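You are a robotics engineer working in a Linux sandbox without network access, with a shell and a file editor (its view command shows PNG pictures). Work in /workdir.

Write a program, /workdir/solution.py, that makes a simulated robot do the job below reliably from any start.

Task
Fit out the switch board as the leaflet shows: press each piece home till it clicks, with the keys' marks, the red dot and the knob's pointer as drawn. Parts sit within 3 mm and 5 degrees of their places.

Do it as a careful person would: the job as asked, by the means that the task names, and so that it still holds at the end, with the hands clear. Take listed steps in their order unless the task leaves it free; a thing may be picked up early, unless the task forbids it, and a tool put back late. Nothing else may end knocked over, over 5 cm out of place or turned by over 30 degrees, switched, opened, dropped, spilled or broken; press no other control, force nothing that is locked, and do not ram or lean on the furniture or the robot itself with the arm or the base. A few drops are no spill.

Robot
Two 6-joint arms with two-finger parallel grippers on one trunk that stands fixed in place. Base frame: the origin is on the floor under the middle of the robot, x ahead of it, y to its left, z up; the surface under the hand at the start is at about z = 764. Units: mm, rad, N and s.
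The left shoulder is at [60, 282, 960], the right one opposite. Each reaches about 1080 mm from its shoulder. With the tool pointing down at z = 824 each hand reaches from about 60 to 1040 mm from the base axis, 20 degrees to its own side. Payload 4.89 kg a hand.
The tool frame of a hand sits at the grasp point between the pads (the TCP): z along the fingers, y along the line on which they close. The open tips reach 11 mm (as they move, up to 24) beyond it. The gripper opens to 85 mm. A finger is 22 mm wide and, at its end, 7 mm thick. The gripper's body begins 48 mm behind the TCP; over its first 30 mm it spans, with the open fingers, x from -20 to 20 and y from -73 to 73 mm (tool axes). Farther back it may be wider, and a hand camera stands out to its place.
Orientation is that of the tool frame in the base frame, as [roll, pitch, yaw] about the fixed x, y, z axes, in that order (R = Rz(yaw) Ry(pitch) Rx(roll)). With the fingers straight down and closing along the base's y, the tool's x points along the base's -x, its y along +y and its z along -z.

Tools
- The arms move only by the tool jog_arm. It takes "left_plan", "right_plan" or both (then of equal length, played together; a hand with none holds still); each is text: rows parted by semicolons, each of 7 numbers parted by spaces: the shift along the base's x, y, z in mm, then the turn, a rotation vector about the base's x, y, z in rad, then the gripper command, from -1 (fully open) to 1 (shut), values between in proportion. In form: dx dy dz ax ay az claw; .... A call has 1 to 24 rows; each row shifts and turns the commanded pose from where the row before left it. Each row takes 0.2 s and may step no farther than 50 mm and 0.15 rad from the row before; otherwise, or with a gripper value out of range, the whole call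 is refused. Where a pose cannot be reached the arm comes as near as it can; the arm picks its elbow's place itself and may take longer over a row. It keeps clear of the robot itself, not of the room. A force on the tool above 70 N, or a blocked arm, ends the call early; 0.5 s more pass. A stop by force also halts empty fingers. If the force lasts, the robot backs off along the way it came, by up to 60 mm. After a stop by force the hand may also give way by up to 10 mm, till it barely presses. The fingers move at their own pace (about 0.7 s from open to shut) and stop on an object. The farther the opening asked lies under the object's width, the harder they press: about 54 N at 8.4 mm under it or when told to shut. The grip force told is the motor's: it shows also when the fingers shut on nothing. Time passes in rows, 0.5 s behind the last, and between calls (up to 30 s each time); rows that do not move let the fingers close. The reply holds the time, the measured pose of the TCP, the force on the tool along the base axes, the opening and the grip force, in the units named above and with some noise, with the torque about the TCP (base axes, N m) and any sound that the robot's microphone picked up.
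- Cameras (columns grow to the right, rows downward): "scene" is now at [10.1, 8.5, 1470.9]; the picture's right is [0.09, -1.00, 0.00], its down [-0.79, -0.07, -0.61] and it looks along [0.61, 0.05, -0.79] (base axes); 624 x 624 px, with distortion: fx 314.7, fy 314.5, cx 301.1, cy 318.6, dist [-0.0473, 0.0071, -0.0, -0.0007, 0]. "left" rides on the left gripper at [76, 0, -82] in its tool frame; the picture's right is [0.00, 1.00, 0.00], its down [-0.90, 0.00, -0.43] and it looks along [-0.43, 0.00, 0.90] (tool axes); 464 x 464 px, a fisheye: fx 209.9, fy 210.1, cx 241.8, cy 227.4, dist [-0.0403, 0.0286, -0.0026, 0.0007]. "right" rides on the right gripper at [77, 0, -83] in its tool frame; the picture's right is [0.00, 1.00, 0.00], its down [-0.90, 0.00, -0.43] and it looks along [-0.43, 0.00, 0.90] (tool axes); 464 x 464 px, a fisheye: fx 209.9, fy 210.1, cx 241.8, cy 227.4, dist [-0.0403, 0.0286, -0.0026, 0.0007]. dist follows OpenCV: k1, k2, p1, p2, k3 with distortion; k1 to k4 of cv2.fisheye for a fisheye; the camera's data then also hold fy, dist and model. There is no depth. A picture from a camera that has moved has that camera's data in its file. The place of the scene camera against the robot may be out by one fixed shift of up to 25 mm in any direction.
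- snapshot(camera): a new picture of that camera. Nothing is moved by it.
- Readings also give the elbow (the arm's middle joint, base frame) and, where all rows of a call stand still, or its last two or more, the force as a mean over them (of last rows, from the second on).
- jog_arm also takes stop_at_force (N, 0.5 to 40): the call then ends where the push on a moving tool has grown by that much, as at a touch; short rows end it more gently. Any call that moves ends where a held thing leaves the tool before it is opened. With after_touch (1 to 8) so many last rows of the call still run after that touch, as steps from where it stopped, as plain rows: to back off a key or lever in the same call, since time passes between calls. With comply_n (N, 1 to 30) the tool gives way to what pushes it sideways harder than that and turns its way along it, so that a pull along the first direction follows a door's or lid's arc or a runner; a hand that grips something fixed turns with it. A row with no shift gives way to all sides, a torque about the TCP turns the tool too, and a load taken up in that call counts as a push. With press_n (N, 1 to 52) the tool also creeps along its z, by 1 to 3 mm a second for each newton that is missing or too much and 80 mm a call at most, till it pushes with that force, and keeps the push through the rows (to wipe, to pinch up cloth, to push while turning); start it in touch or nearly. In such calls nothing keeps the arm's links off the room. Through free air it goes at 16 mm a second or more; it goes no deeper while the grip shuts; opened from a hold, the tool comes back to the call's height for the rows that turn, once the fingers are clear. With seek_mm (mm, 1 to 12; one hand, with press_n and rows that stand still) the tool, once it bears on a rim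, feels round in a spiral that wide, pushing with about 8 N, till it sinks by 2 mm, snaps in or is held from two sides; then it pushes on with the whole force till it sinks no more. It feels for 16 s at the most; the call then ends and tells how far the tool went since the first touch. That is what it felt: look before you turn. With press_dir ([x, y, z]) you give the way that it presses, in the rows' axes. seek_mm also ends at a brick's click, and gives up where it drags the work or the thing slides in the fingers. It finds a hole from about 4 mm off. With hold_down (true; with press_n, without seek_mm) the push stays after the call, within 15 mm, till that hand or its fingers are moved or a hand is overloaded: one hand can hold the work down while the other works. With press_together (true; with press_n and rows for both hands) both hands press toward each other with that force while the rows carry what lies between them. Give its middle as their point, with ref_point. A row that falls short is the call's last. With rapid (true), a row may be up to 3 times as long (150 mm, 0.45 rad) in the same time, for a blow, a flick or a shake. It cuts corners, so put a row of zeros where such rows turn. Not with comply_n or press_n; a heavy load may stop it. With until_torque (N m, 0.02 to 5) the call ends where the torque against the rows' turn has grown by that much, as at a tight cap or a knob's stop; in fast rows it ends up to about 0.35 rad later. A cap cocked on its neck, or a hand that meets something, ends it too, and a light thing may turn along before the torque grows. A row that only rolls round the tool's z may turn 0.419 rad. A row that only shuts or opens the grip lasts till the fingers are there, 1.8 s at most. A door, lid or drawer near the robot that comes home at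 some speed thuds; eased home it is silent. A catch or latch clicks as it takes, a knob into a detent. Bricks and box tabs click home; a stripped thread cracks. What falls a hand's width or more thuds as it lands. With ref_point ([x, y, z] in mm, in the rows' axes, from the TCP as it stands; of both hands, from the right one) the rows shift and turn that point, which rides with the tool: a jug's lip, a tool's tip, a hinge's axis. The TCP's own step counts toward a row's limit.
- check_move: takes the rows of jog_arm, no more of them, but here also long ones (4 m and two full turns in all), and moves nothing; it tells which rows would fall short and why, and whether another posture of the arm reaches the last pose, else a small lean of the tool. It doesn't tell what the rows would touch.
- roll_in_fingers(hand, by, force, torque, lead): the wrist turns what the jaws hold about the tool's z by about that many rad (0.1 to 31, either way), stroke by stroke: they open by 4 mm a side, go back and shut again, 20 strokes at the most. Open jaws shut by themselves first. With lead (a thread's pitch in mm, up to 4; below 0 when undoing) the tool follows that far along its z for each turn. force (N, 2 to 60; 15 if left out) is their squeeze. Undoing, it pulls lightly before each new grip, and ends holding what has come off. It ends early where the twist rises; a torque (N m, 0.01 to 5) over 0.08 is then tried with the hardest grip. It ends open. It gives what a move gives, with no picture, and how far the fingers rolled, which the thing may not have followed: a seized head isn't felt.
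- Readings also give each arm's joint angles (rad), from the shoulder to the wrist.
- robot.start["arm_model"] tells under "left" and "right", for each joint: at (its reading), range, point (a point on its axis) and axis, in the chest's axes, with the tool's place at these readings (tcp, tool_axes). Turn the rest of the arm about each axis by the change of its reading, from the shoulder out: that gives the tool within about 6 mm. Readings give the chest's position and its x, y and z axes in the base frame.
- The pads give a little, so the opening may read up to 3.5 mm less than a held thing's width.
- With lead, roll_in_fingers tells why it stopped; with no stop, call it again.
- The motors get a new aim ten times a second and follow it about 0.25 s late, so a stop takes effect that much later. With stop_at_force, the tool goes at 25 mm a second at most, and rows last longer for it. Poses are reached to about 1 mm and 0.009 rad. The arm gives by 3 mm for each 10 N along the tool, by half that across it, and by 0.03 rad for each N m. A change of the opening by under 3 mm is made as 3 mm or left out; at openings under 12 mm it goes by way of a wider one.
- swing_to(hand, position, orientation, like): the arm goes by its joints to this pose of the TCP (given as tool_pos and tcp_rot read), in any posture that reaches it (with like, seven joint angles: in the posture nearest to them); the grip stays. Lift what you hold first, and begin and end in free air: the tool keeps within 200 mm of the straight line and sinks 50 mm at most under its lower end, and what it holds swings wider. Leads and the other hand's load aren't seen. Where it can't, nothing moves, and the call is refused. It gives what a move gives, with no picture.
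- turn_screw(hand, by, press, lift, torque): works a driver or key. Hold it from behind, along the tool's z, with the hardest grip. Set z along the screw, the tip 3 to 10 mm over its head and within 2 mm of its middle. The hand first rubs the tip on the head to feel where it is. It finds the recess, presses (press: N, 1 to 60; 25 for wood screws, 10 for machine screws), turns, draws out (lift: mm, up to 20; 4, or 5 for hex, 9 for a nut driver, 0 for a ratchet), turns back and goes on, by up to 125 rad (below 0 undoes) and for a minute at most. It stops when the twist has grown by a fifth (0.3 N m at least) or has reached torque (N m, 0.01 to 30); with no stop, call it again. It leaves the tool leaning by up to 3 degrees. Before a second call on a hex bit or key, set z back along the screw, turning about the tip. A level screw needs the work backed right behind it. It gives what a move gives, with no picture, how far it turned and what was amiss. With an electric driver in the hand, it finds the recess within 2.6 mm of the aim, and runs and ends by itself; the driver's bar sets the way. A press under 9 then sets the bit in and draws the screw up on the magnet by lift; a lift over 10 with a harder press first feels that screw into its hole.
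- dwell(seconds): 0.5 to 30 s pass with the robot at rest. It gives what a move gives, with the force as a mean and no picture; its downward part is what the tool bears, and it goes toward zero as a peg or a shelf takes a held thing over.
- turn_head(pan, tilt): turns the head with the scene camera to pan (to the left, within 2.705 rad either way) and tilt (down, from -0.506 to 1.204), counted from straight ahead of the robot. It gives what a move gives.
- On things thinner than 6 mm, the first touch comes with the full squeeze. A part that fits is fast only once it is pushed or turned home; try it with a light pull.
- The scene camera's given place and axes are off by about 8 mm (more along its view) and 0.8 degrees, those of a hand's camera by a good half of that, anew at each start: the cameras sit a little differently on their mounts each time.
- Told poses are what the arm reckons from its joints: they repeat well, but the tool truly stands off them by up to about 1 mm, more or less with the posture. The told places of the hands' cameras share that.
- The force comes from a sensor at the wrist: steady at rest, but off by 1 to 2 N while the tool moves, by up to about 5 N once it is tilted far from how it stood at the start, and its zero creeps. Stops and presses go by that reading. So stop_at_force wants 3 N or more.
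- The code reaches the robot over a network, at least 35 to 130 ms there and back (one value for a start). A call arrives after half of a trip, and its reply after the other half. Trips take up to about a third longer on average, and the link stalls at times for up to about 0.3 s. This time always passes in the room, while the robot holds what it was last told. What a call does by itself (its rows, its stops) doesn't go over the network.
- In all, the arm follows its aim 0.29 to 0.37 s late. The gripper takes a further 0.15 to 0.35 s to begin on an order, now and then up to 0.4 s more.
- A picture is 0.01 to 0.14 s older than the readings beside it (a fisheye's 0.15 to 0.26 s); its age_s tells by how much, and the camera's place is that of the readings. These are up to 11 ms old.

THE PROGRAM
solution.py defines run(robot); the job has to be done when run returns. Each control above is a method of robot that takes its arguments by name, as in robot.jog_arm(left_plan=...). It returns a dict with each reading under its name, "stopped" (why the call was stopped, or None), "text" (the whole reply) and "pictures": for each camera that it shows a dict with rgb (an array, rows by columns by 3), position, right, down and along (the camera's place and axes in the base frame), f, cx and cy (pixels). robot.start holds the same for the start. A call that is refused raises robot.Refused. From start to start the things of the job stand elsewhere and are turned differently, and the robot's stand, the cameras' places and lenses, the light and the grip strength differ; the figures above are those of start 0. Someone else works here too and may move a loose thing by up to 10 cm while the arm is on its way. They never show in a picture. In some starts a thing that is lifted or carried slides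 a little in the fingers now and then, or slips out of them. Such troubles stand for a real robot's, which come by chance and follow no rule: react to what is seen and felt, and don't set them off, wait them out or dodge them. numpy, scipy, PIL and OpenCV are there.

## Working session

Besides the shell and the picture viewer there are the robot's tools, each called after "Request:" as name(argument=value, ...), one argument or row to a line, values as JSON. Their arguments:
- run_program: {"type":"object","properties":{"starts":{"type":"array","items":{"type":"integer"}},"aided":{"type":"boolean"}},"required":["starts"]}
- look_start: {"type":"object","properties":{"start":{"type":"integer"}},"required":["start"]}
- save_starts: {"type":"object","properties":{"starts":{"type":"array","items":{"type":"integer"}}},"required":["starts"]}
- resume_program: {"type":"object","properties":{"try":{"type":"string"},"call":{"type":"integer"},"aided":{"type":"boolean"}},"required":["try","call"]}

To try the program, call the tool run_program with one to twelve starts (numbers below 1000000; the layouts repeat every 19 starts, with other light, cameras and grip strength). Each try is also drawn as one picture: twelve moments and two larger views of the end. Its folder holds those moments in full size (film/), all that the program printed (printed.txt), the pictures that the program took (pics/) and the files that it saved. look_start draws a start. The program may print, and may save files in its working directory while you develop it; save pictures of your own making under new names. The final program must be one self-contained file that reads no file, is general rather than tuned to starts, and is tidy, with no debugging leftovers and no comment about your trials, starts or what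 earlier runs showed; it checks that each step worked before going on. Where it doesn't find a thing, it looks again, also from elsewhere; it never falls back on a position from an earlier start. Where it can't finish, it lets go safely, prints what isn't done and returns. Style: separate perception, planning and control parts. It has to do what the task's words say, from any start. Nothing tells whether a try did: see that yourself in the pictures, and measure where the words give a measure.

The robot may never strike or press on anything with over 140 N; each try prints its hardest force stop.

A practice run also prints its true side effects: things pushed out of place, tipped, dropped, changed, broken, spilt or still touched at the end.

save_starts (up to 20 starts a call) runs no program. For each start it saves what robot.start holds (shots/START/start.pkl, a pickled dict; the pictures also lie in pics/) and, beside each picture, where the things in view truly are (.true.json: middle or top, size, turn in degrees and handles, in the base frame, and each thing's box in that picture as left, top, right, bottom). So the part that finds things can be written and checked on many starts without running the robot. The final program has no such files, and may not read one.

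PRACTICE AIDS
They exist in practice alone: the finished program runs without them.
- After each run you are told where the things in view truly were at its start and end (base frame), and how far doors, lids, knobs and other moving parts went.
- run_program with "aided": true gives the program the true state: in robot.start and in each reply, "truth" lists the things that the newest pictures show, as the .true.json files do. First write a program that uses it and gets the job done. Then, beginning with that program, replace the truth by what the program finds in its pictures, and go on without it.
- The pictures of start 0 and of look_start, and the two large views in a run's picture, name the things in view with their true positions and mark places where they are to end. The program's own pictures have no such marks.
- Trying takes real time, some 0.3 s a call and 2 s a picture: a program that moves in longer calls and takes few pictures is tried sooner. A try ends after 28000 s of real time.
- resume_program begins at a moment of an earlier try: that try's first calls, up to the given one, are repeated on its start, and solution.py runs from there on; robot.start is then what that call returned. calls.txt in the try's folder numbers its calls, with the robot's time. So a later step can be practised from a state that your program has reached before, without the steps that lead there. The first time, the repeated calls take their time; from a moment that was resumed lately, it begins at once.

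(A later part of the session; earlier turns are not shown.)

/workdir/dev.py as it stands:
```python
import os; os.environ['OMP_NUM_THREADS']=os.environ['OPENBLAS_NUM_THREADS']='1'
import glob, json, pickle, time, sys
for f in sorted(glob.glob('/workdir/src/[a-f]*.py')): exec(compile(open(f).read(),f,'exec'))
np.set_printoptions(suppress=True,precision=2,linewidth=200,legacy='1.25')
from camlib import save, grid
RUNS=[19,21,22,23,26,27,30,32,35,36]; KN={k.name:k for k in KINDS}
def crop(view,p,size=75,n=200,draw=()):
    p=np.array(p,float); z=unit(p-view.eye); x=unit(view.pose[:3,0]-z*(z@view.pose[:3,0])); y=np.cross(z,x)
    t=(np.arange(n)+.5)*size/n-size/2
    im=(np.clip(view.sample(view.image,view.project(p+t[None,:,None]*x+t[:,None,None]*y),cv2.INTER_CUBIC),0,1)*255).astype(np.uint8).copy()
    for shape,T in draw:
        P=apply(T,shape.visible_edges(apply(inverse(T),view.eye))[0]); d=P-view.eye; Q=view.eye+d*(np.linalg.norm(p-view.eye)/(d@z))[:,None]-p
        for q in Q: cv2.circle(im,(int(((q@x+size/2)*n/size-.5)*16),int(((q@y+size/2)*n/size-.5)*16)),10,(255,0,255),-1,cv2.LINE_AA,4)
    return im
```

Request:
run_program(
  starts=[19,26],
)

```text
start 19: the program ran to its end; ended at 2218 s after 1111 calls; force stops 0; side effects: none; picture: runs/011_start19/film.png
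truly, at the start (base frame, mm): piano switch middle [818.0, 315.0, 789.0], turned -90.0 degrees; piano switch middle [752.0, 158.0, 784.0], turned 90.0 degrees; piano switch middle [870.0, -108.0, 784.0], turned 115.0 degrees; piano switch middle [562.0, 301.0, 780.0], turned -173.0 degrees; bell push middle [723.0, 260.0, 789.0], turned -90.0 degrees; china fuse middle [588.0, 38.0, 783.0], turned 111.0 degrees; pilot lamp middle [898.0, 279.0, 785.0], turned -48.0 degrees; fan regulator middle [620.0, -53.0, 791.0], turned 12.0 degrees; two-pin socket middle [877.0, -197.0, 788.0], turned 100.0 degrees; fan knob middle [690.0, -133.0, 781.0], turned -105.0 degrees; night lamp middle [823.0, -225.0, 802.0], turned -90.0 degrees; blue cloth middle [900.0, 495.0, 776.0], its own corners [[855.0, 543.0, 767.0], [851.0, 534.0, 773.0], [835.0, 524.0, 773.0], [853.0, 542.0, 785.0]], 29% lying open; switch board middle [743.0, 20.0, 792.0], turned -90.0 degrees; white side panel middle [852.0, 757.0, 871.0], turned -77.0 degrees
truly, at the end (base frame, mm): piano switch middle [774.0, 102.0, 813.0], turned -92.0 degrees; piano switch middle [771.0, -13.0, 820.0], turned -92.0 degrees; piano switch middle [772.0, 22.0, 813.0], turned -92.0 degrees; piano switch middle [507.0, 17.0, 781.0], turned 177.0 degrees; bell push middle [770.0, -58.0, 813.0], turned -92.0 degrees; china fuse middle [427.0, 20.0, 775.0], turned 37.0 degrees; pilot lamp middle [459.0, -46.0, 777.0], turned -119.0 degrees; fan regulator middle [700.0, 18.0, 815.0], turned -92.0 degrees; two-pin socket middle [698.0, -52.0, 813.0], turned 88.0 degrees; fan knob middle [700.0, 18.0, 832.0], turned -93.0 degrees; night lamp middle [699.0, -52.0, 844.0], turned -92.0 degrees; right tool box catch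 middle [738.0, -627.0, 896.0], turned to 0.0 degrees (shut 0.0, open 100.0); yellow t-shirt middle [462.0, -750.0, 786.0], its own corners (two of the hem, then the upper outer ends) [[411.0, -773.0, 767.0], [466.0, -744.0, 766.0], [494.0, -812.0, 765.0], [418.0, -635.0, 765.0]], the middle of its top edge [507.0, -715.0, 766.0], 22% lying open
truly, parts that move: right tool box catch turns from 0 (shut) to 100 (open) degrees: 0 at the start, 0 to 0 on the way, 0 at the end; spray bottle trigger turns from 0 (shut) to 20 (open) degrees: -0 at the start, -0 to -0 on the way, -0 at the end
piano switch: the other hand cannot take the part
piano switch: the piano switch has moved
piano switch: the piano switch has moved
piano switch: the piano switch has moved
piano switch: the piano switch has moved
piano switch: the piano switch has moved
piano switch: the piano switch has moved
piano switch: the piano switch is not where it was
Not done: piano switch, because the piano switch is not where it was.
piano switch: the part did not click home
piano switch: the piano switch has moved
piano switch: the piano switch has moved
piano switch: the piano switch has moved
piano switch: the piano switch has moved
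piano switch: the piano switch has moved
piano switch: the piano switch has moved
piano switch: the piano switch has moved
Not done: piano switch, because the piano switch has moved.
pilot lamp: the pilot lamp is not to be made out between the jaws
pilot lamp: the other hand cannot take the part
pilot lamp: the part did not click home
pilot lamp: the other hand cannot take the part
pilot lamp: the pilot lamp is not to be made out between the jaws
pilot lamp: the other hand cannot take the part
pilot lamp: the other hand cannot take the part
pilot lamp: the other hand cannot take the part
Not done: pilot lamp, because the other hand cannot take the part.
china fuse: the other hand cannot take the part
china fuse: the china fuse is not to be made out between the jaws
china fuse: the china fuse is not where it was
china fuse: the china fuse has moved
china fuse: the jaws did not close on the china fuse as planned
china fuse: the left hand did not get where it was sent
china fuse: the left hand did not get where it was sent
china fuse: the left hand did not get where it was sent
Not done: china fuse, because the left hand did not get where it was sent.
fan regulator: there is no room to grip the fan regulator
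fan regulator: the left hand did not get where it was sent
fan regulator: the left hand did not get where it was sent
fan regulator: the left hand did not get where it was sent
fan regulator: the left hand did not get where it was sent
fan knob: there is no room to grip the fan knob

start 26: the program ran to its end; ended at 4529 s after 2231 calls; force stops 0; side effects: none; picture: runs/011_start26/film.png
truly, at the start (base frame, mm): piano switch middle [779.0, 269.0, 784.0], turned 8.0 degrees; piano switch middle [798.0, 165.0, 784.0], turned 6.0 degrees; piano switch middle [786.0, 91.0, 784.0], turned 155.0 degrees; piano switch middle [623.0, 265.0, 789.0], turned 90.0 degrees; bell push middle [623.0, 210.0, 789.0], turned -90.0 degrees; china fuse middle [469.0, 11.0, 780.0], turned 180.0 degrees; pilot lamp middle [424.0, 190.0, 777.0], turned 39.0 degrees; fan regulator middle [816.0, -253.0, 790.0], turned -111.0 degrees; two-pin socket middle [505.0, -289.0, 788.0], turned 24.0 degrees; fan knob middle [469.0, -187.0, 778.0], turned -70.0 degrees; night lamp middle [559.0, -220.0, 784.0], turned -83.0 degrees; switch board middle [643.0, -30.0, 792.0], turned -90.0 degrees; switch parts board middle [643.0, -30.0, 776.0], turned -90.0 degrees
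truly, at the end (base frame, mm): piano switch middle [688.0, 11.0, 813.0], turned -92.0 degrees; piano switch middle [690.0, -29.0, 821.0], turned -92.0 degrees; piano switch middle [330.0, -29.0, 776.0], turned -177.0 degrees; piano switch middle [689.0, 51.0, 813.0], turned -92.0 degrees; bell push middle [685.0, -109.0, 813.0], turned -91.0 degrees; china fuse middle [410.0, 38.0, 775.0], turned 179.0 degrees; pilot lamp middle [365.0, -30.0, 776.0], turned 47.0 degrees; fan regulator middle [615.0, -33.0, 815.0], turned -92.0 degrees; two-pin socket middle [613.0, -103.0, 813.0], turned 88.0 degrees; fan knob middle [599.0, -41.0, 832.0], turned -91.0 degrees; night lamp middle [613.0, -104.0, 844.0], turned -92.0 degrees; right tool box catch middle [638.0, -677.0, 896.0], turned to 0.0 degrees (shut 0.0, open 100.0); rubber mallet middle [660.0, -500.0, 793.0], turned 6.0 degrees; clear screwdriver middle [583.0, 753.0, 770.0], turned -87.0 degrees; yellow t-shirt middle [362.0, -800.0, 786.0], its own corners (two of the hem, then the upper outer ends) [[311.0, -823.0, 767.0], [366.0, -794.0, 766.0], [394.0, -862.0, 765.0], [318.0, -685.0, 765.0]], the middle of its top edge [407.0, -765.0, 766.0], 22% lying open; blue cloth middle [800.0, 445.0, 776.0], its own corners [[755.0, 493.0, 767.0], [751.0, 484.0, 773.0], [735.0, 474.0, 773.0], [753.0, 492.0, 785.0]], 29% lying open
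truly, parts that move: right tool box catch turns from 0 (shut) to 100 (open) degrees: 0 at the start, 0 to 0 on the way, 0 at the end; spray bottle trigger turns from 0 (shut) to 20 (open) degrees: -0 at the start, -0 to -0 on the way, -0 at the end; left tool box catch turns from 0 (shut) to 100 (open) degrees: 0 at the start, 0 to 0 on the way, 0 at the end
ch: the piano switch is not where it was
piano switch: the piano switch is not where it was
piano switch: the piano switch is not where it was
Not done: piano switch, because the piano switch is not where it was.
piano switch: the piano switch is not where it was
piano switch: the piano switch is not where it was
piano switch: the piano switch is not where it was
piano switch: the piano switch is not where it was
piano switch: the piano switch is not where it was
piano switch: the piano switch is not where it was
piano switch: the piano switch is not where it was
piano switch: the piano switch is not where it was
Not done: piano switch, because the piano switch is not where it was.
pilot lamp: the other hand cannot take the part
pilot lamp: there is no room to grip the pilot lamp
pilot lamp: no pilot lamp is to be seen
pilot lamp: no pilot lamp is to be seen
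pilot lamp: no pilot lamp is to be seen
pilot lamp: no pilot lamp is to be seen
pilot lamp: no pilot lamp is to be seen
pilot lamp: no pilot lamp is to be seen
Not done: pilot lamp, because no pilot lamp is to be seen.
china fuse: the china fuse has moved
china fuse: the china fuse is not to be made out between the jaws
china fuse: the china fuse is not where it was
china fuse: the china fuse is not where it was
china fuse: the china fuse is not where it was
china fuse: the china fuse is not where it was
china fuse: the china fuse is not where it was
china fuse: the china fuse is not where it was
Not done: china fuse, because the china fuse is not where it was.
fan regulator: there is no room to grip the fan regulator
fan regulator: the part does not go into its seat
fan regulator: the part does not go into its seat
fan regulator: the part does not go into its seat
fan regulator: the part does not go into its seat
fan regulator: the part does not go into its seat
fan regulator: the part does not go into its seat
fan regulator: the part does not go into its seat
Not done: fan regulator, because the part does not go into its seat.
fan knob: there is no room to grip the fan knob
fan knob: the right hand did not get where it was sent
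fan knob: the right hand did not get where it was sent
fan knob: the right hand did not get where it was sent
fan knob: the right hand did not get where it was sent
fan knob: the right hand did not get where it was sent
night lamp: the part does not go into its seat
night lamp: the jaws did not close on the night lamp as planned
night lamp: the other hand cannot take the part
```

```bash
cd /workdir; ls; wc -l src/*.py hooks.py dev.py; ls runs
```

```text
build.sh
calib.pkl
camlib.py
colours.pkl
dev.py
ex1.py
ex2.py
ex3.py
ex4.py
ex5.py
ex6.py
ex7.py
ex8.py
fitlib.py
found19.pkl
found21.pkl
found22.pkl
found23.pkl
found26.pkl
found27.pkl
found30.pkl
found32.pkl
found35.pkl
found36.pkl
hooks.py
lib0.py
lib1.py
parts_fit.py
pics
plate_fit.py
runs
shots
show_truth.py
solution.py
src
start0
t_calib.py
t_col.py
t_find.py
t_label.py
t_palette.py
t_plan.py
t_plot.py
t_x.py
   246 src/a_geometry.py
   164 src/b_shapes.py
   333 src/c_perception.py
   320 src/c_search.py
    94 src/d_kinematics.py
   397 src/e_planning.py
   538 src/f_control.py
    61 hooks.py
    14 dev.py
  2167 total
002_start1
003_start1
004_start1
005_start0
006_start1
007_start19
007_start21
007_start22
007_start23
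007_start26
007_start27
007_start30
007_start32
007_start35
007_start36
008_start0
009_start0
010_start0
011_start19
011_start26
```

```bash
cd /workdir; cat src/f_control.py
```

```text
# =============================================================================
# Control
# =============================================================================

class Setback(Exception):
    """A step did not come off."""


class Rig:
    """The robot with its newest readings."""

    def __init__(self, robot):
        self.robot, self.readings = robot, robot.start
        self.clicks = 0
        self.hands = [Hand(self, "left"), Hand(self, "right")]

    def call(self, control, **arguments):
        try:
            self.readings = getattr(self.robot, control)(**arguments)
        except self.robot.Refused as refusal:
            raise Setback(f"a move was refused: {refusal}") from None
        heard = [line for line in self.readings["text"].splitlines() if line.startswith("heard")]
        self.clicks += any("snap" in line or "click" in line for line in heard)
        return self.readings["stopped"]

    def picture(self, camera):
        return self.robot.snapshot(camera=camera)["pictures"][camera]


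class Hand:
    """One arm with its gripper and its camera."""

    def __init__(self, rig, side):
        self.rig, self.side = rig, side
        self.sign = 1 if side == "left" else -1
        self.arm = Kinematics(rig.robot.start, side)
        self.claw = -1.0
        self.mount = None      # how the camera truly sits against its told place
        self.hold = None

    @property
    def other(self):
        return self.rig.hands[self.side == "left"]

    @property
    def tool(self):
        readings = self.rig.readings
        return pose(Rotation.from_euler("xyz", readings[f"{self.side}_tcp_rot"]).as_matrix(),
                    readings[f"{self.side}_tool_pos"])

    @property
    def gap(self):
        return self.rig.readings[f"{self.side}_finger_gap"]

    @property
    def force(self):
        return np.array(self.rig.readings[f"{self.side}_contact_force"])

    def jog(self, steps, **options):
        """Play rows of shifts and turns; tells why they were stopped, if they were."""
        for first in range(0, len(steps), 24):
            plan = "; ".join(" ".join(f"{value:.5f}" for value in (*step, self.claw)) for step in steps[first:first + 24])
            stopped = self.rig.call("jog_arm", **{f"{self.side}_plan": plan}, **options)
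            if self.hold is not None and self.gap < self.hold.width - 9:
                self.hold = None
                raise Setback("the part slipped out of the fingers")
            if stopped:
                return stopped
        return None

    def follow(self, path, pace=48.0, **options):
        """Go through some poses in rows that are as long as the pace allows."""
        steps, last, limit = [], path[0], np.array([pace, 0.145])
        for here, ahead in zip(path[1:], path[2:] + [None]):
            if ahead is None or np.any(distance_between(last, ahead) > limit):
                count = int(np.max(distance_between(last, here) / limit)) + 1
                steps += [offset_between(last, here) / count] * count
                last = here
        return self.jog(steps + [np.zeros(6)] * 2, **options)

    def move(self, goal, pace=48.0, level=None):
        """Go straight to a pose through free air, on the way no lower than a level."""
        for _ in range(3):
            path = self.arm.path(self.tool, goal)
            if level is not None:
                path[1:-1] = [self.raised(tool, level - 3) for tool in path[1:-1]]
            stopped = self.follow(path, pace)
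            shift, angle = distance_between(self.tool, goal)
            if shift < 3 and angle < 0.03:
                return
            if stopped and "force" in stopped:
                break
        raise Setback(f"the {self.side} hand did not get where it was sent")

    def feel(self, goal, force=5.0):
        """Go slowly toward a pose; tells whether a touch ended that."""
        return bool(self.follow(self.arm.path(self.tool, goal), 4.0, stop_at_force=force))

    def raised(self, tool, level):
        """A pose moved up till the hand and its load are above a level."""
        points = hand_points(whole(self.gap))
        if self.hold is not None:
            points = np.vstack([points, apply(inverse(self.hold.grip), self.hold.kind.shape.corners)])
        return shifted(tool, max(level - tool[2, 3] - (points @ tool[2, :3]).min(), 0) * Z)

    def travel(self, goal, level):
        """Go up to a level, across, and down to a pose."""
        start, end = self.raised(self.tool, level), self.raised(goal, level)
        if start[2, 3] > self.tool[2, 3] + 4:
            self.move(start, 30.0)
        if end[2, 3] > goal[2, 3] + 4:
            self.move(end, level=level)
            self.move(goal, 20.0)
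        else:
            self.move(goal, level=level)

    def park(self, level):
        home = pose(DOWN, (430, 440 * self.sign, 1000))
        if distance_between(self.tool, home)[0] > 10:
            self.travel(home, level)

    def open(self, gap=85.0):
        self.claw, self.hold = float(np.clip(1 - gap / 42.6, -1, 1)), None
        self.jog([np.zeros(6)])

    def shut(self):
        self.claw = 1.0
        self.jog([np.zeros(6)])

    def press(self, force, rows=5, **options):
        """Push straight down with a force."""
        return self.jog([np.zeros(6)] * rows, press_n=force, press_dir=[0, 0, -1], **options)

    def look(self):
        return View(self.rig.picture(self.side), self.mount,
                    [(hand_shape(whole(hand.gap)), hand.tool) for hand in (self, self.other)])


class Fitter:
    """Does the job, one seat after the other."""

    ATTEMPTS = 8
    PRESSES = (22, 32, 42, 52)

    def __init__(self, robot):
        self.rig = Rig(robot)
        self.hands = self.rig.hands
        self.bench = None

    def hand_of(self, arm):
        return next(hand for hand in self.hands if hand.arm is arm)

    def travel(self, hand, goal):
        hand.travel(goal, self.bench.safe_level)

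    def park(self, hand):
        hand.park(self.bench.safe_level if self.bench else TABLE_HEIGHT + 130)

    def look(self, hand):
        view = hand.look()
        weigh_colours(view, self.bench.board)
        return view

    # ----- getting to know the bench

    def sight_board(self):
        """Find the board roughly with the scene camera, turning the head if need be."""
        for aim in (None, (0.0, 0.9), (0.4, 0.8), (-0.4, 0.8)):
            if aim is not None:
                self.rig.call("turn_head", pan=aim[0], tilt=aim[1])
            board, match = spot_board(View(self.rig.picture("scene")), (700, 0, TABLE_HEIGHT - TABLE_LEVEL), 300,
                                      np.radians(np.arange(-30, 31, 2)))
            if match > 0.45:
                return board
        raise Setback("the switch board is not to be seen")

    def calibrate(self, hand, board):
        """Look at the bare plate from several sides to learn how the camera sits; gives the board's pose."""
        level, views = board[2, 3] + 45, []
        hand.travel(overview(hand.arm, apply(board, (-50, 0, 240)), level), level)
        board = spot_board(hand.look(), board[:3, 3], 90, yaw_of(board) + np.radians(np.arange(-6, 7, 2)))[0]
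        for distance in (175, 200):
            for yaw, lean in ((0, (0, 0, 0)), (1.3, (0, -0.15, 0)), (-1.3, (0, -0.15, 0)),
                              (0, (0, -0.55, 0)), (0, (-0.55 * hand.sign, 0, 0))):
                rotation = turn(lean) @ turn(yaw * Z) @ DOWN
                tool = pose(rotation, board[:3, 3] - rotation @ (distance * unit((-0.15, 0, 1)) + CAMERA_IN_TOOL))
                tool = hand.raised(tool, level)
                if hand.arm.joints_for(tool) is not None:
                    hand.travel(tool, level)
                    views.append(hand.look())
            result = calibrate(views, board)
            if result is not None and result[2] < 0.4:
                hand.mount = result[0]
                return result[1]
        raise Setback(f"the {hand.side} camera does not make out the cover plate")

    def overviews(self, hand, places):
        """Views from above some places in the board's frame, mirrored for the right hand."""
        self.park(hand.other)
        hand.open()
        views = []
        for x, y in places:
            tool = overview(hand.arm, apply(self.bench.board, (x, y * hand.sign, 185)), 0)
            if tool is not None:
                self.travel(hand, hand.raised(tool, self.bench.safe_level))
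                views.append(self.look(hand))
        return views

    def prepare(self):
        """Find the board, set up both hand cameras and take stock of the parts."""
        for hand in self.hands:
            self.park(hand)
        board, views, boards = self.sight_board(), [], []
        for hand in self.hands:
            self.park(hand.other)
            board = self.calibrate(hand, board)
            boards.append(board)
            self.bench = Bench(nudged(boards[0], offset_between(boards[0], board) / 2))
            views += self.overviews(hand, ((70, 60), (70, 170), (70, 280), (-170, 280), (-170, 170), (-170, 60)))
        self.take_stock(views, (-270, 200), (-350, 350))

    def take_stock(self, views, xs, ys):
        """Replace what is known of the loose parts in a region of the board's frame by what views show."""
        bench = self.bench
        found = find_parts(views, bench.board, xs, ys, bench.wanted, bench.fitted)
        for old in bench.loose:
            x, y, _ = apply(inverse(bench.board), old.centre)
            inside = xs[0] + 15 < x < xs[1] - 15 and ys[0] + 15 < y < ys[1] - 15
            if not inside and not overlaps(old, [s.body for s in found]):
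                found.append(old)
        bench.loose = found

    def search(self, wide):
        """Look the table over again, from other places if the search is a wide one."""
        places = ((110, 40), (110, 200), (110, 360), (-60, 360), (-60, 200), (-240, 360), (-240, 200), (-240, 40)) \
            if wide else ((50, 80), (50, 260), (-100, 170), (-220, 260), (-220, 80))
        views = [view for hand in self.hands for view in self.overviews(hand, places)]
        self.take_stock(views, (-430, 290) if wide else (-380, 200), (-470, 470) if wide else (-410, 410))

    def look_round(self, hand, tool, spot, reach):
        """Take stock within a reach of a spot, from two sides of a tool pose."""
        self.park(hand.other)
        if hand.gap < 80:
            hand.open()
        views = []
        for viewpoint in viewpoints(self.bench, hand.arm, tool, spot):
            self.travel(hand, viewpoint)
            views.append(self.look(hand))
        self.take_stock_near(views, spot, reach)
        return views

    def take_stock_near(self, views, spot, reach):
        x, y, _ = apply(inverse(self.bench.board), spot)
        self.take_stock(views, (x - reach, x + reach), (y - reach, y + reach))

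    def look_down_on(self, spot, reach, hand=None):
        """Take stock around a spot from above it."""
        hand = hand or self.hands[int(spot[1] < 0)]
        tool = overview(hand.arm, np.array([spot[0] - 40, spot[1], self.bench.board[2, 3] + 150]), 0)
        if tool is not None:
            self.look_round(hand, hand.raised(tool, self.bench.safe_level), spot, reach)

    # ----- taking a part up

    def candidates(self, kind, spot=None, reach=np.inf):
        near = [s for s in self.bench.loose if s.kind is kind and (spot is None or np.linalg.norm(s.centre - spot) < reach)]
        return sorted(near, key=lambda s: -s.support * min(s.fill, 1) * (1 - 2 * s.leak) - 0.5 * s.marked)

    def choose(self, planner):
        """The part for a seat that is the easiest to take, and the way to take it."""
        kind = planner.seat.kind
        for wide in (False, True):
            if not self.candidates(kind):
                self.search(wide)
        missing = sum(seat.kind is kind and seat not in self.bench.filled for seat in SEATS)
        sightings = self.candidates(kind)[:missing]
        if not sightings:
            raise Setback(f"no {kind.name} is to be seen")
        plans = [(s, planner.pick(s)) for s in sightings]
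        plans = [plan for plan in plans if plan[1] is not None]
        if not plans:
            self.look_down_on(sightings[0].centre, 80)
            raise Setback(f"there is no room to grip the {kind.name}")
        return min(plans, key=lambda plan: plan[1].cost)

    def take_up(self, planner):
        """Pick up a part for a seat; gives the hand that holds it."""
        bench, kind = self.bench, planner.seat.kind
        sighting, move = self.choose(planner)
        spot = sighting.centre
        views = self.look_round(self.hand_of(move.arm), bench.drawn_back(move.tool), spot, 75)
        if not self.candidates(kind, spot, 60):
            self.take_stock_near(views, spot, 140)
            raise Setback(f"the {kind.name} is not where it was")
        sighting = min(self.candidates(kind, spot, 60), key=lambda s: np.linalg.norm(s.centre - spot))
        for _ in range(3):
            move = planner.pick(sighting, move)
            if move is None:
                raise Setback(f"there is no room to grip the {kind.name}")
            hand = self.hand_of(move.arm)
            self.park(hand.other)
            self.travel(hand, bench.drawn_back(move.tool))
            hand.open(move.opening)
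            hand.move(backed(move.tool, 45), 20.0)
            views.append(self.look(hand))
            before, screens = sighting.where, bench.screens(sighting)
            if not still_there(sighting, views[-1], screens):
                raise Setback(f"the {kind.name} has moved")
            refine(sighting, views[-3:], screens)
            shift, angle = distance_between(before, sighting.where)
            if shift < 2.5 and angle < 0.1:
                break
        self.grip(hand, sighting, move.hold)
        return hand

    def grip(self, hand, sighting, hold):
        """Close on a part from just behind the hold, and lift it."""
        goal = sighting.where @ hold.grip
        hand.move(backed(goal, 30), 10.0)
        if hand.feel(goal) and distance_between(hand.tool, goal)[0] > 3:
            hand.move(backed(goal, 45), 15.0)
            raise Setback("a finger met something on the way down")
        self.close_on(hand, sighting.where, hold)
        self.bench.loose.remove(sighting)
        hand.move(shifted(hand.tool, 20 * Z), 8.0)
        hand.move(self.bench.drawn_back(hand.tool, 25), 25.0)

    def close_on(self, hand, where, hold):
        """Shut the jaws on a part at a pose and check by the opening that they have it."""
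        opening = hand.gap
        hand.shut()
        if not -4.5 < hand.gap - hold.width < 3 + 15 * hold.skew:
            hand.open(opening)
            hand.move(backed(hand.tool, 45), 15.0)
            raise Setback(f"the jaws did not close on the {hold.kind.name} as planned")
        grip = inverse(where) @ hand.tool
        grip[:3, 3] += grip[:3, 1] * (grip[:3, 1] @ (hold.grip[:3, 3] - grip[:3, 3]))
        hand.hold = Hold(hold.kind, grip, hand.gap, hold.firmness, hold.skew)

    def check_hold(self, hand, views):
        """Learn from views how the part now sits between the jaws."""
        hold, tool = hand.hold, hand.tool
        seen = find_held(hold.kind, tool @ inverse(hold.grip), tool, views, self.bench.screens())
        if seen.support < 0.25:
            raise Setback(f"the {hold.kind.name} is not to be made out between the jaws")
        hand.hold = Hold(hold.kind, inverse(seen.where) @ tool, hand.gap, hold.firmness, hold.skew)

    # ----- turning it upright

    def hand_over(self, giver, planner):
        """Pass the part to the other hand; gives that hand."""
        taker, move = giver.other, planner.hand_over(giver.arm, giver.hold)
        for _ in range(3):
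            if move is None:
                raise Setback("the other hand cannot take the part")
            taker.open(move.opening)
            self.travel(giver, move.giver_tool)
            self.travel(taker, backed(move.tool, 60))
            self.check_hold(giver, [self.look(giver), self.look(taker)])
            move = planner.hand_over(giver.arm, giver.hold, preferred=move)
            where = giver.tool @ inverse(giver.hold.grip)
            if move is not None and distance_between(where @ move.hold.grip, backed(taker.tool, -60))[1] < 0.45:
                break
            self.park(taker)
        else:
            raise Setback("the part does not stay put in the fingers")
        goal = where @ move.hold.grip
        if abs(taker.gap - move.opening) > 4:
            taker.open(move.opening)
        taker.move(backed(goal, 35), 15.0)
        if taker.feel(goal) and distance_between(taker.tool, goal)[0] > 3:
            taker.move(backed(goal, 60), 15.0)
            raise Setback("the hands touched")
        self.close_on(taker, where, move.hold)
        giver.open(giver.gap + 12)
        giver.move(backed(giver.tool, 60), 15.0)
        self.check_hold(taker, [self.look(taker), self.look(giver)])
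        return taker

    def lay_down(self, hand):
        """Lay the held part on the table in front of the board."""
        self.park(hand.other)
        goal = resting_place(self.bench, hand.arm, hand.hold)
        if goal is not None:
            self.travel(hand, shifted(goal, 25 * Z))
        hand.feel(shifted(hand.tool, (TABLE_HEIGHT - 15 - hand.tool[2, 3]) * Z), 4.0)
        spot = apply(hand.tool @ inverse(hand.hold.grip), hand.hold.kind.shape.centre)
        hand.move(shifted(hand.tool, 1.5 * Z))
        hand.open(hand.gap + 14)
        hand.move(backed(hand.tool, 45), 15.0)
        self.look_down_on(spot, 90, hand)

    # ----- fitting it

    def line_up(self, hand, planner):
        """Bring the held part to just above its seat; gives the tool's pose with the part home."""
        bench, seat = self.bench, planner.seat
        self.park(hand.other)
        for _ in range(4):
            move = planner.insertion(hand.arm, hand.hold, 6.0, hand.tool)
            if move is None:
                return None
            hover = shifted(move.tool, (seat.kind.depth + 14) * Z)
            if distance_between(hand.tool, hover)[0] > 15 or distance_between(hand.tool, hover)[1] > 0.2:
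                self.travel(hand, hover)
            else:
                hand.move(hover, 10.0)
            view = self.look(hand)
            self.check_hold(hand, [view])
            part = (seat.kind.shape, hand.tool @ inverse(hand.hold.grip))
            bench.board = track_board(view, bench.board, bench.screens()[1:] + [part])
            again = planner.insertion(hand.arm, hand.hold, 6.0, hand.tool)
            if again is not None:
                shift, angle = distance_between(again.tool, move.tool)
                if shift < 4 and angle < 0.08:
                    return again.tool
        return None

    def enter(self, hand, home, depth):
        """Lower the held part into its seat, feeling for the opening if it meets the rim."""
        def sunk():
            return self.rig.clicks > clicks or hand.tool[2, 3] - home[2, 3] < depth - 6.5

        clicks = self.rig.clicks
        hand.move(shifted(home, (depth + 5) * Z), 6.0)
        hand.feel(home, 4.0)
        if not sunk():
            hand.press(20, comply_n=3)
        if not sunk():
            hand.press(2)
            hand.press(22, seek_mm=5)
        if not sunk():
            hand.press(2)
            hand.move(shifted(home, (depth + 14) * Z), 8.0)
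        return sunk()

    def press_home(self, hand, clicks):
        """Press harder and harder till a click is heard, then take the push off."""
        for force in self.PRESSES:
            if self.rig.clicks == clicks:
                hand.press(force, comply_n=6)
        hand.press(2)
        return self.rig.clicks > clicks

    def insert(self, hand, planner):
        """Put the held part into its seat and let go; tells whether it clicked, or None if the hold does not suit."""
        clicks = self.rig.clicks
        for _ in range(3):
            home = self.line_up(hand, planner)
            if home is None:
                return None
            if self.enter(hand, home, planner.seat.kind.depth):
                clicked = self.press_home(hand, clicks)
                hand.open(hand.gap + 7)
                hand.move(shifted(hand.tool, 45 * Z), 15.0)
                return clicked
        raise Setback("the part does not go into its seat")

    def push_in(self, hand, sighting):
        """Press a part that stands in its seat with the shut finger tips; tells whether it clicked."""
        top = apply(sighting.where, (0, 0, sighting.kind.shape.corners[:, 2].max()))
        tools = [pose(turn(yaw * Z) @ DOWN, top + finger_reach(0) * Z) for yaw in (np.pi / 2, -np.pi / 2, 0)]
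        tools = [tool for tool in tools if hand.arm.joints_for(shifted(tool, 40 * Z)) is not None]
        if not tools:
            raise Setback("the seat is out of reach")
        tool, clicks = min(tools, key=lambda t: distance_between(t, hand.tool)[1]), self.rig.clicks
        hand.shut()
        self.travel(hand, shifted(tool, 10 * Z))
        hand.feel(shifted(tool, -20 * Z), 4.0)
        clicked = self.press_home(hand, clicks)
        hand.move(shifted(hand.tool, 45 * Z), 15.0)
        hand.open()
        return clicked

    def in_seat(self, hand, seat):
        """The part that the hand's camera sees standing in a seat, turned as it should be."""
        hand.open()
        return find_seated(seat.kind, self.bench.seat_pose(seat), [self.look(hand)], self.bench.screens())

    def attempt(self, seat):
        """Fetch a part, turn it upright and press it home."""
        planner = Planner(self.bench, [hand.arm for hand in self.hands], seat)
        hand = self.take_up(planner)
        self.check_hold(hand, [self.look(hand)])
        for _ in range(4):
            suits = planner.insertion(hand.arm, hand.hold, 6.0) is not None
            clicked = self.insert(hand, planner) if suits else None
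            if clicked is not None:
                break
            hand = self.hand_over(hand, planner)
        else:
            raise Setback("the part cannot be turned upright")
        seen = self.in_seat(hand, seat)
        if seen is not None and not clicked:
            clicked = self.push_in(hand, seen)
        if not clicked:
            self.look_down_on(self.bench.seat_pose(seat)[:3, 3], 100, hand)
            raise Setback("the part did not click home")

    def recover(self, spots):
        """Free both hands, and look where a part may have fallen."""
        for hand in sorted(self.hands, key=lambda hand: hand.hold is not None):
            if hand.hold is not None:
                self.lay_down(hand)
            elif hand.gap < 80:
                hand.move(self.bench.drawn_back(hand.tool), 20.0)
                hand.open()

    def fit(self, seat):
        """Fill one seat; gives what was amiss if that fails."""
        trouble = None
        for _ in range(self.ATTEMPTS):
            try:
                if trouble is not None:
                    self.recover([])
                self.attempt(seat)
                self.bench.filled.append(seat)
                return None
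            except Setback as setback:
                trouble = str(setback)
                print(f"{seat.kind.name}: {trouble}")
        return trouble

    def finish(self):
        for hand in self.hands:
            self.park(hand)


def run(robot):
    fitter = Fitter(robot)
    fitter.prepare()
    for seat in SEATS:
        trouble = fitter.fit(seat)
        if trouble:
            print(f"Not done: {seat.kind.name}, because {trouble}.")
    fitter.finish()
```

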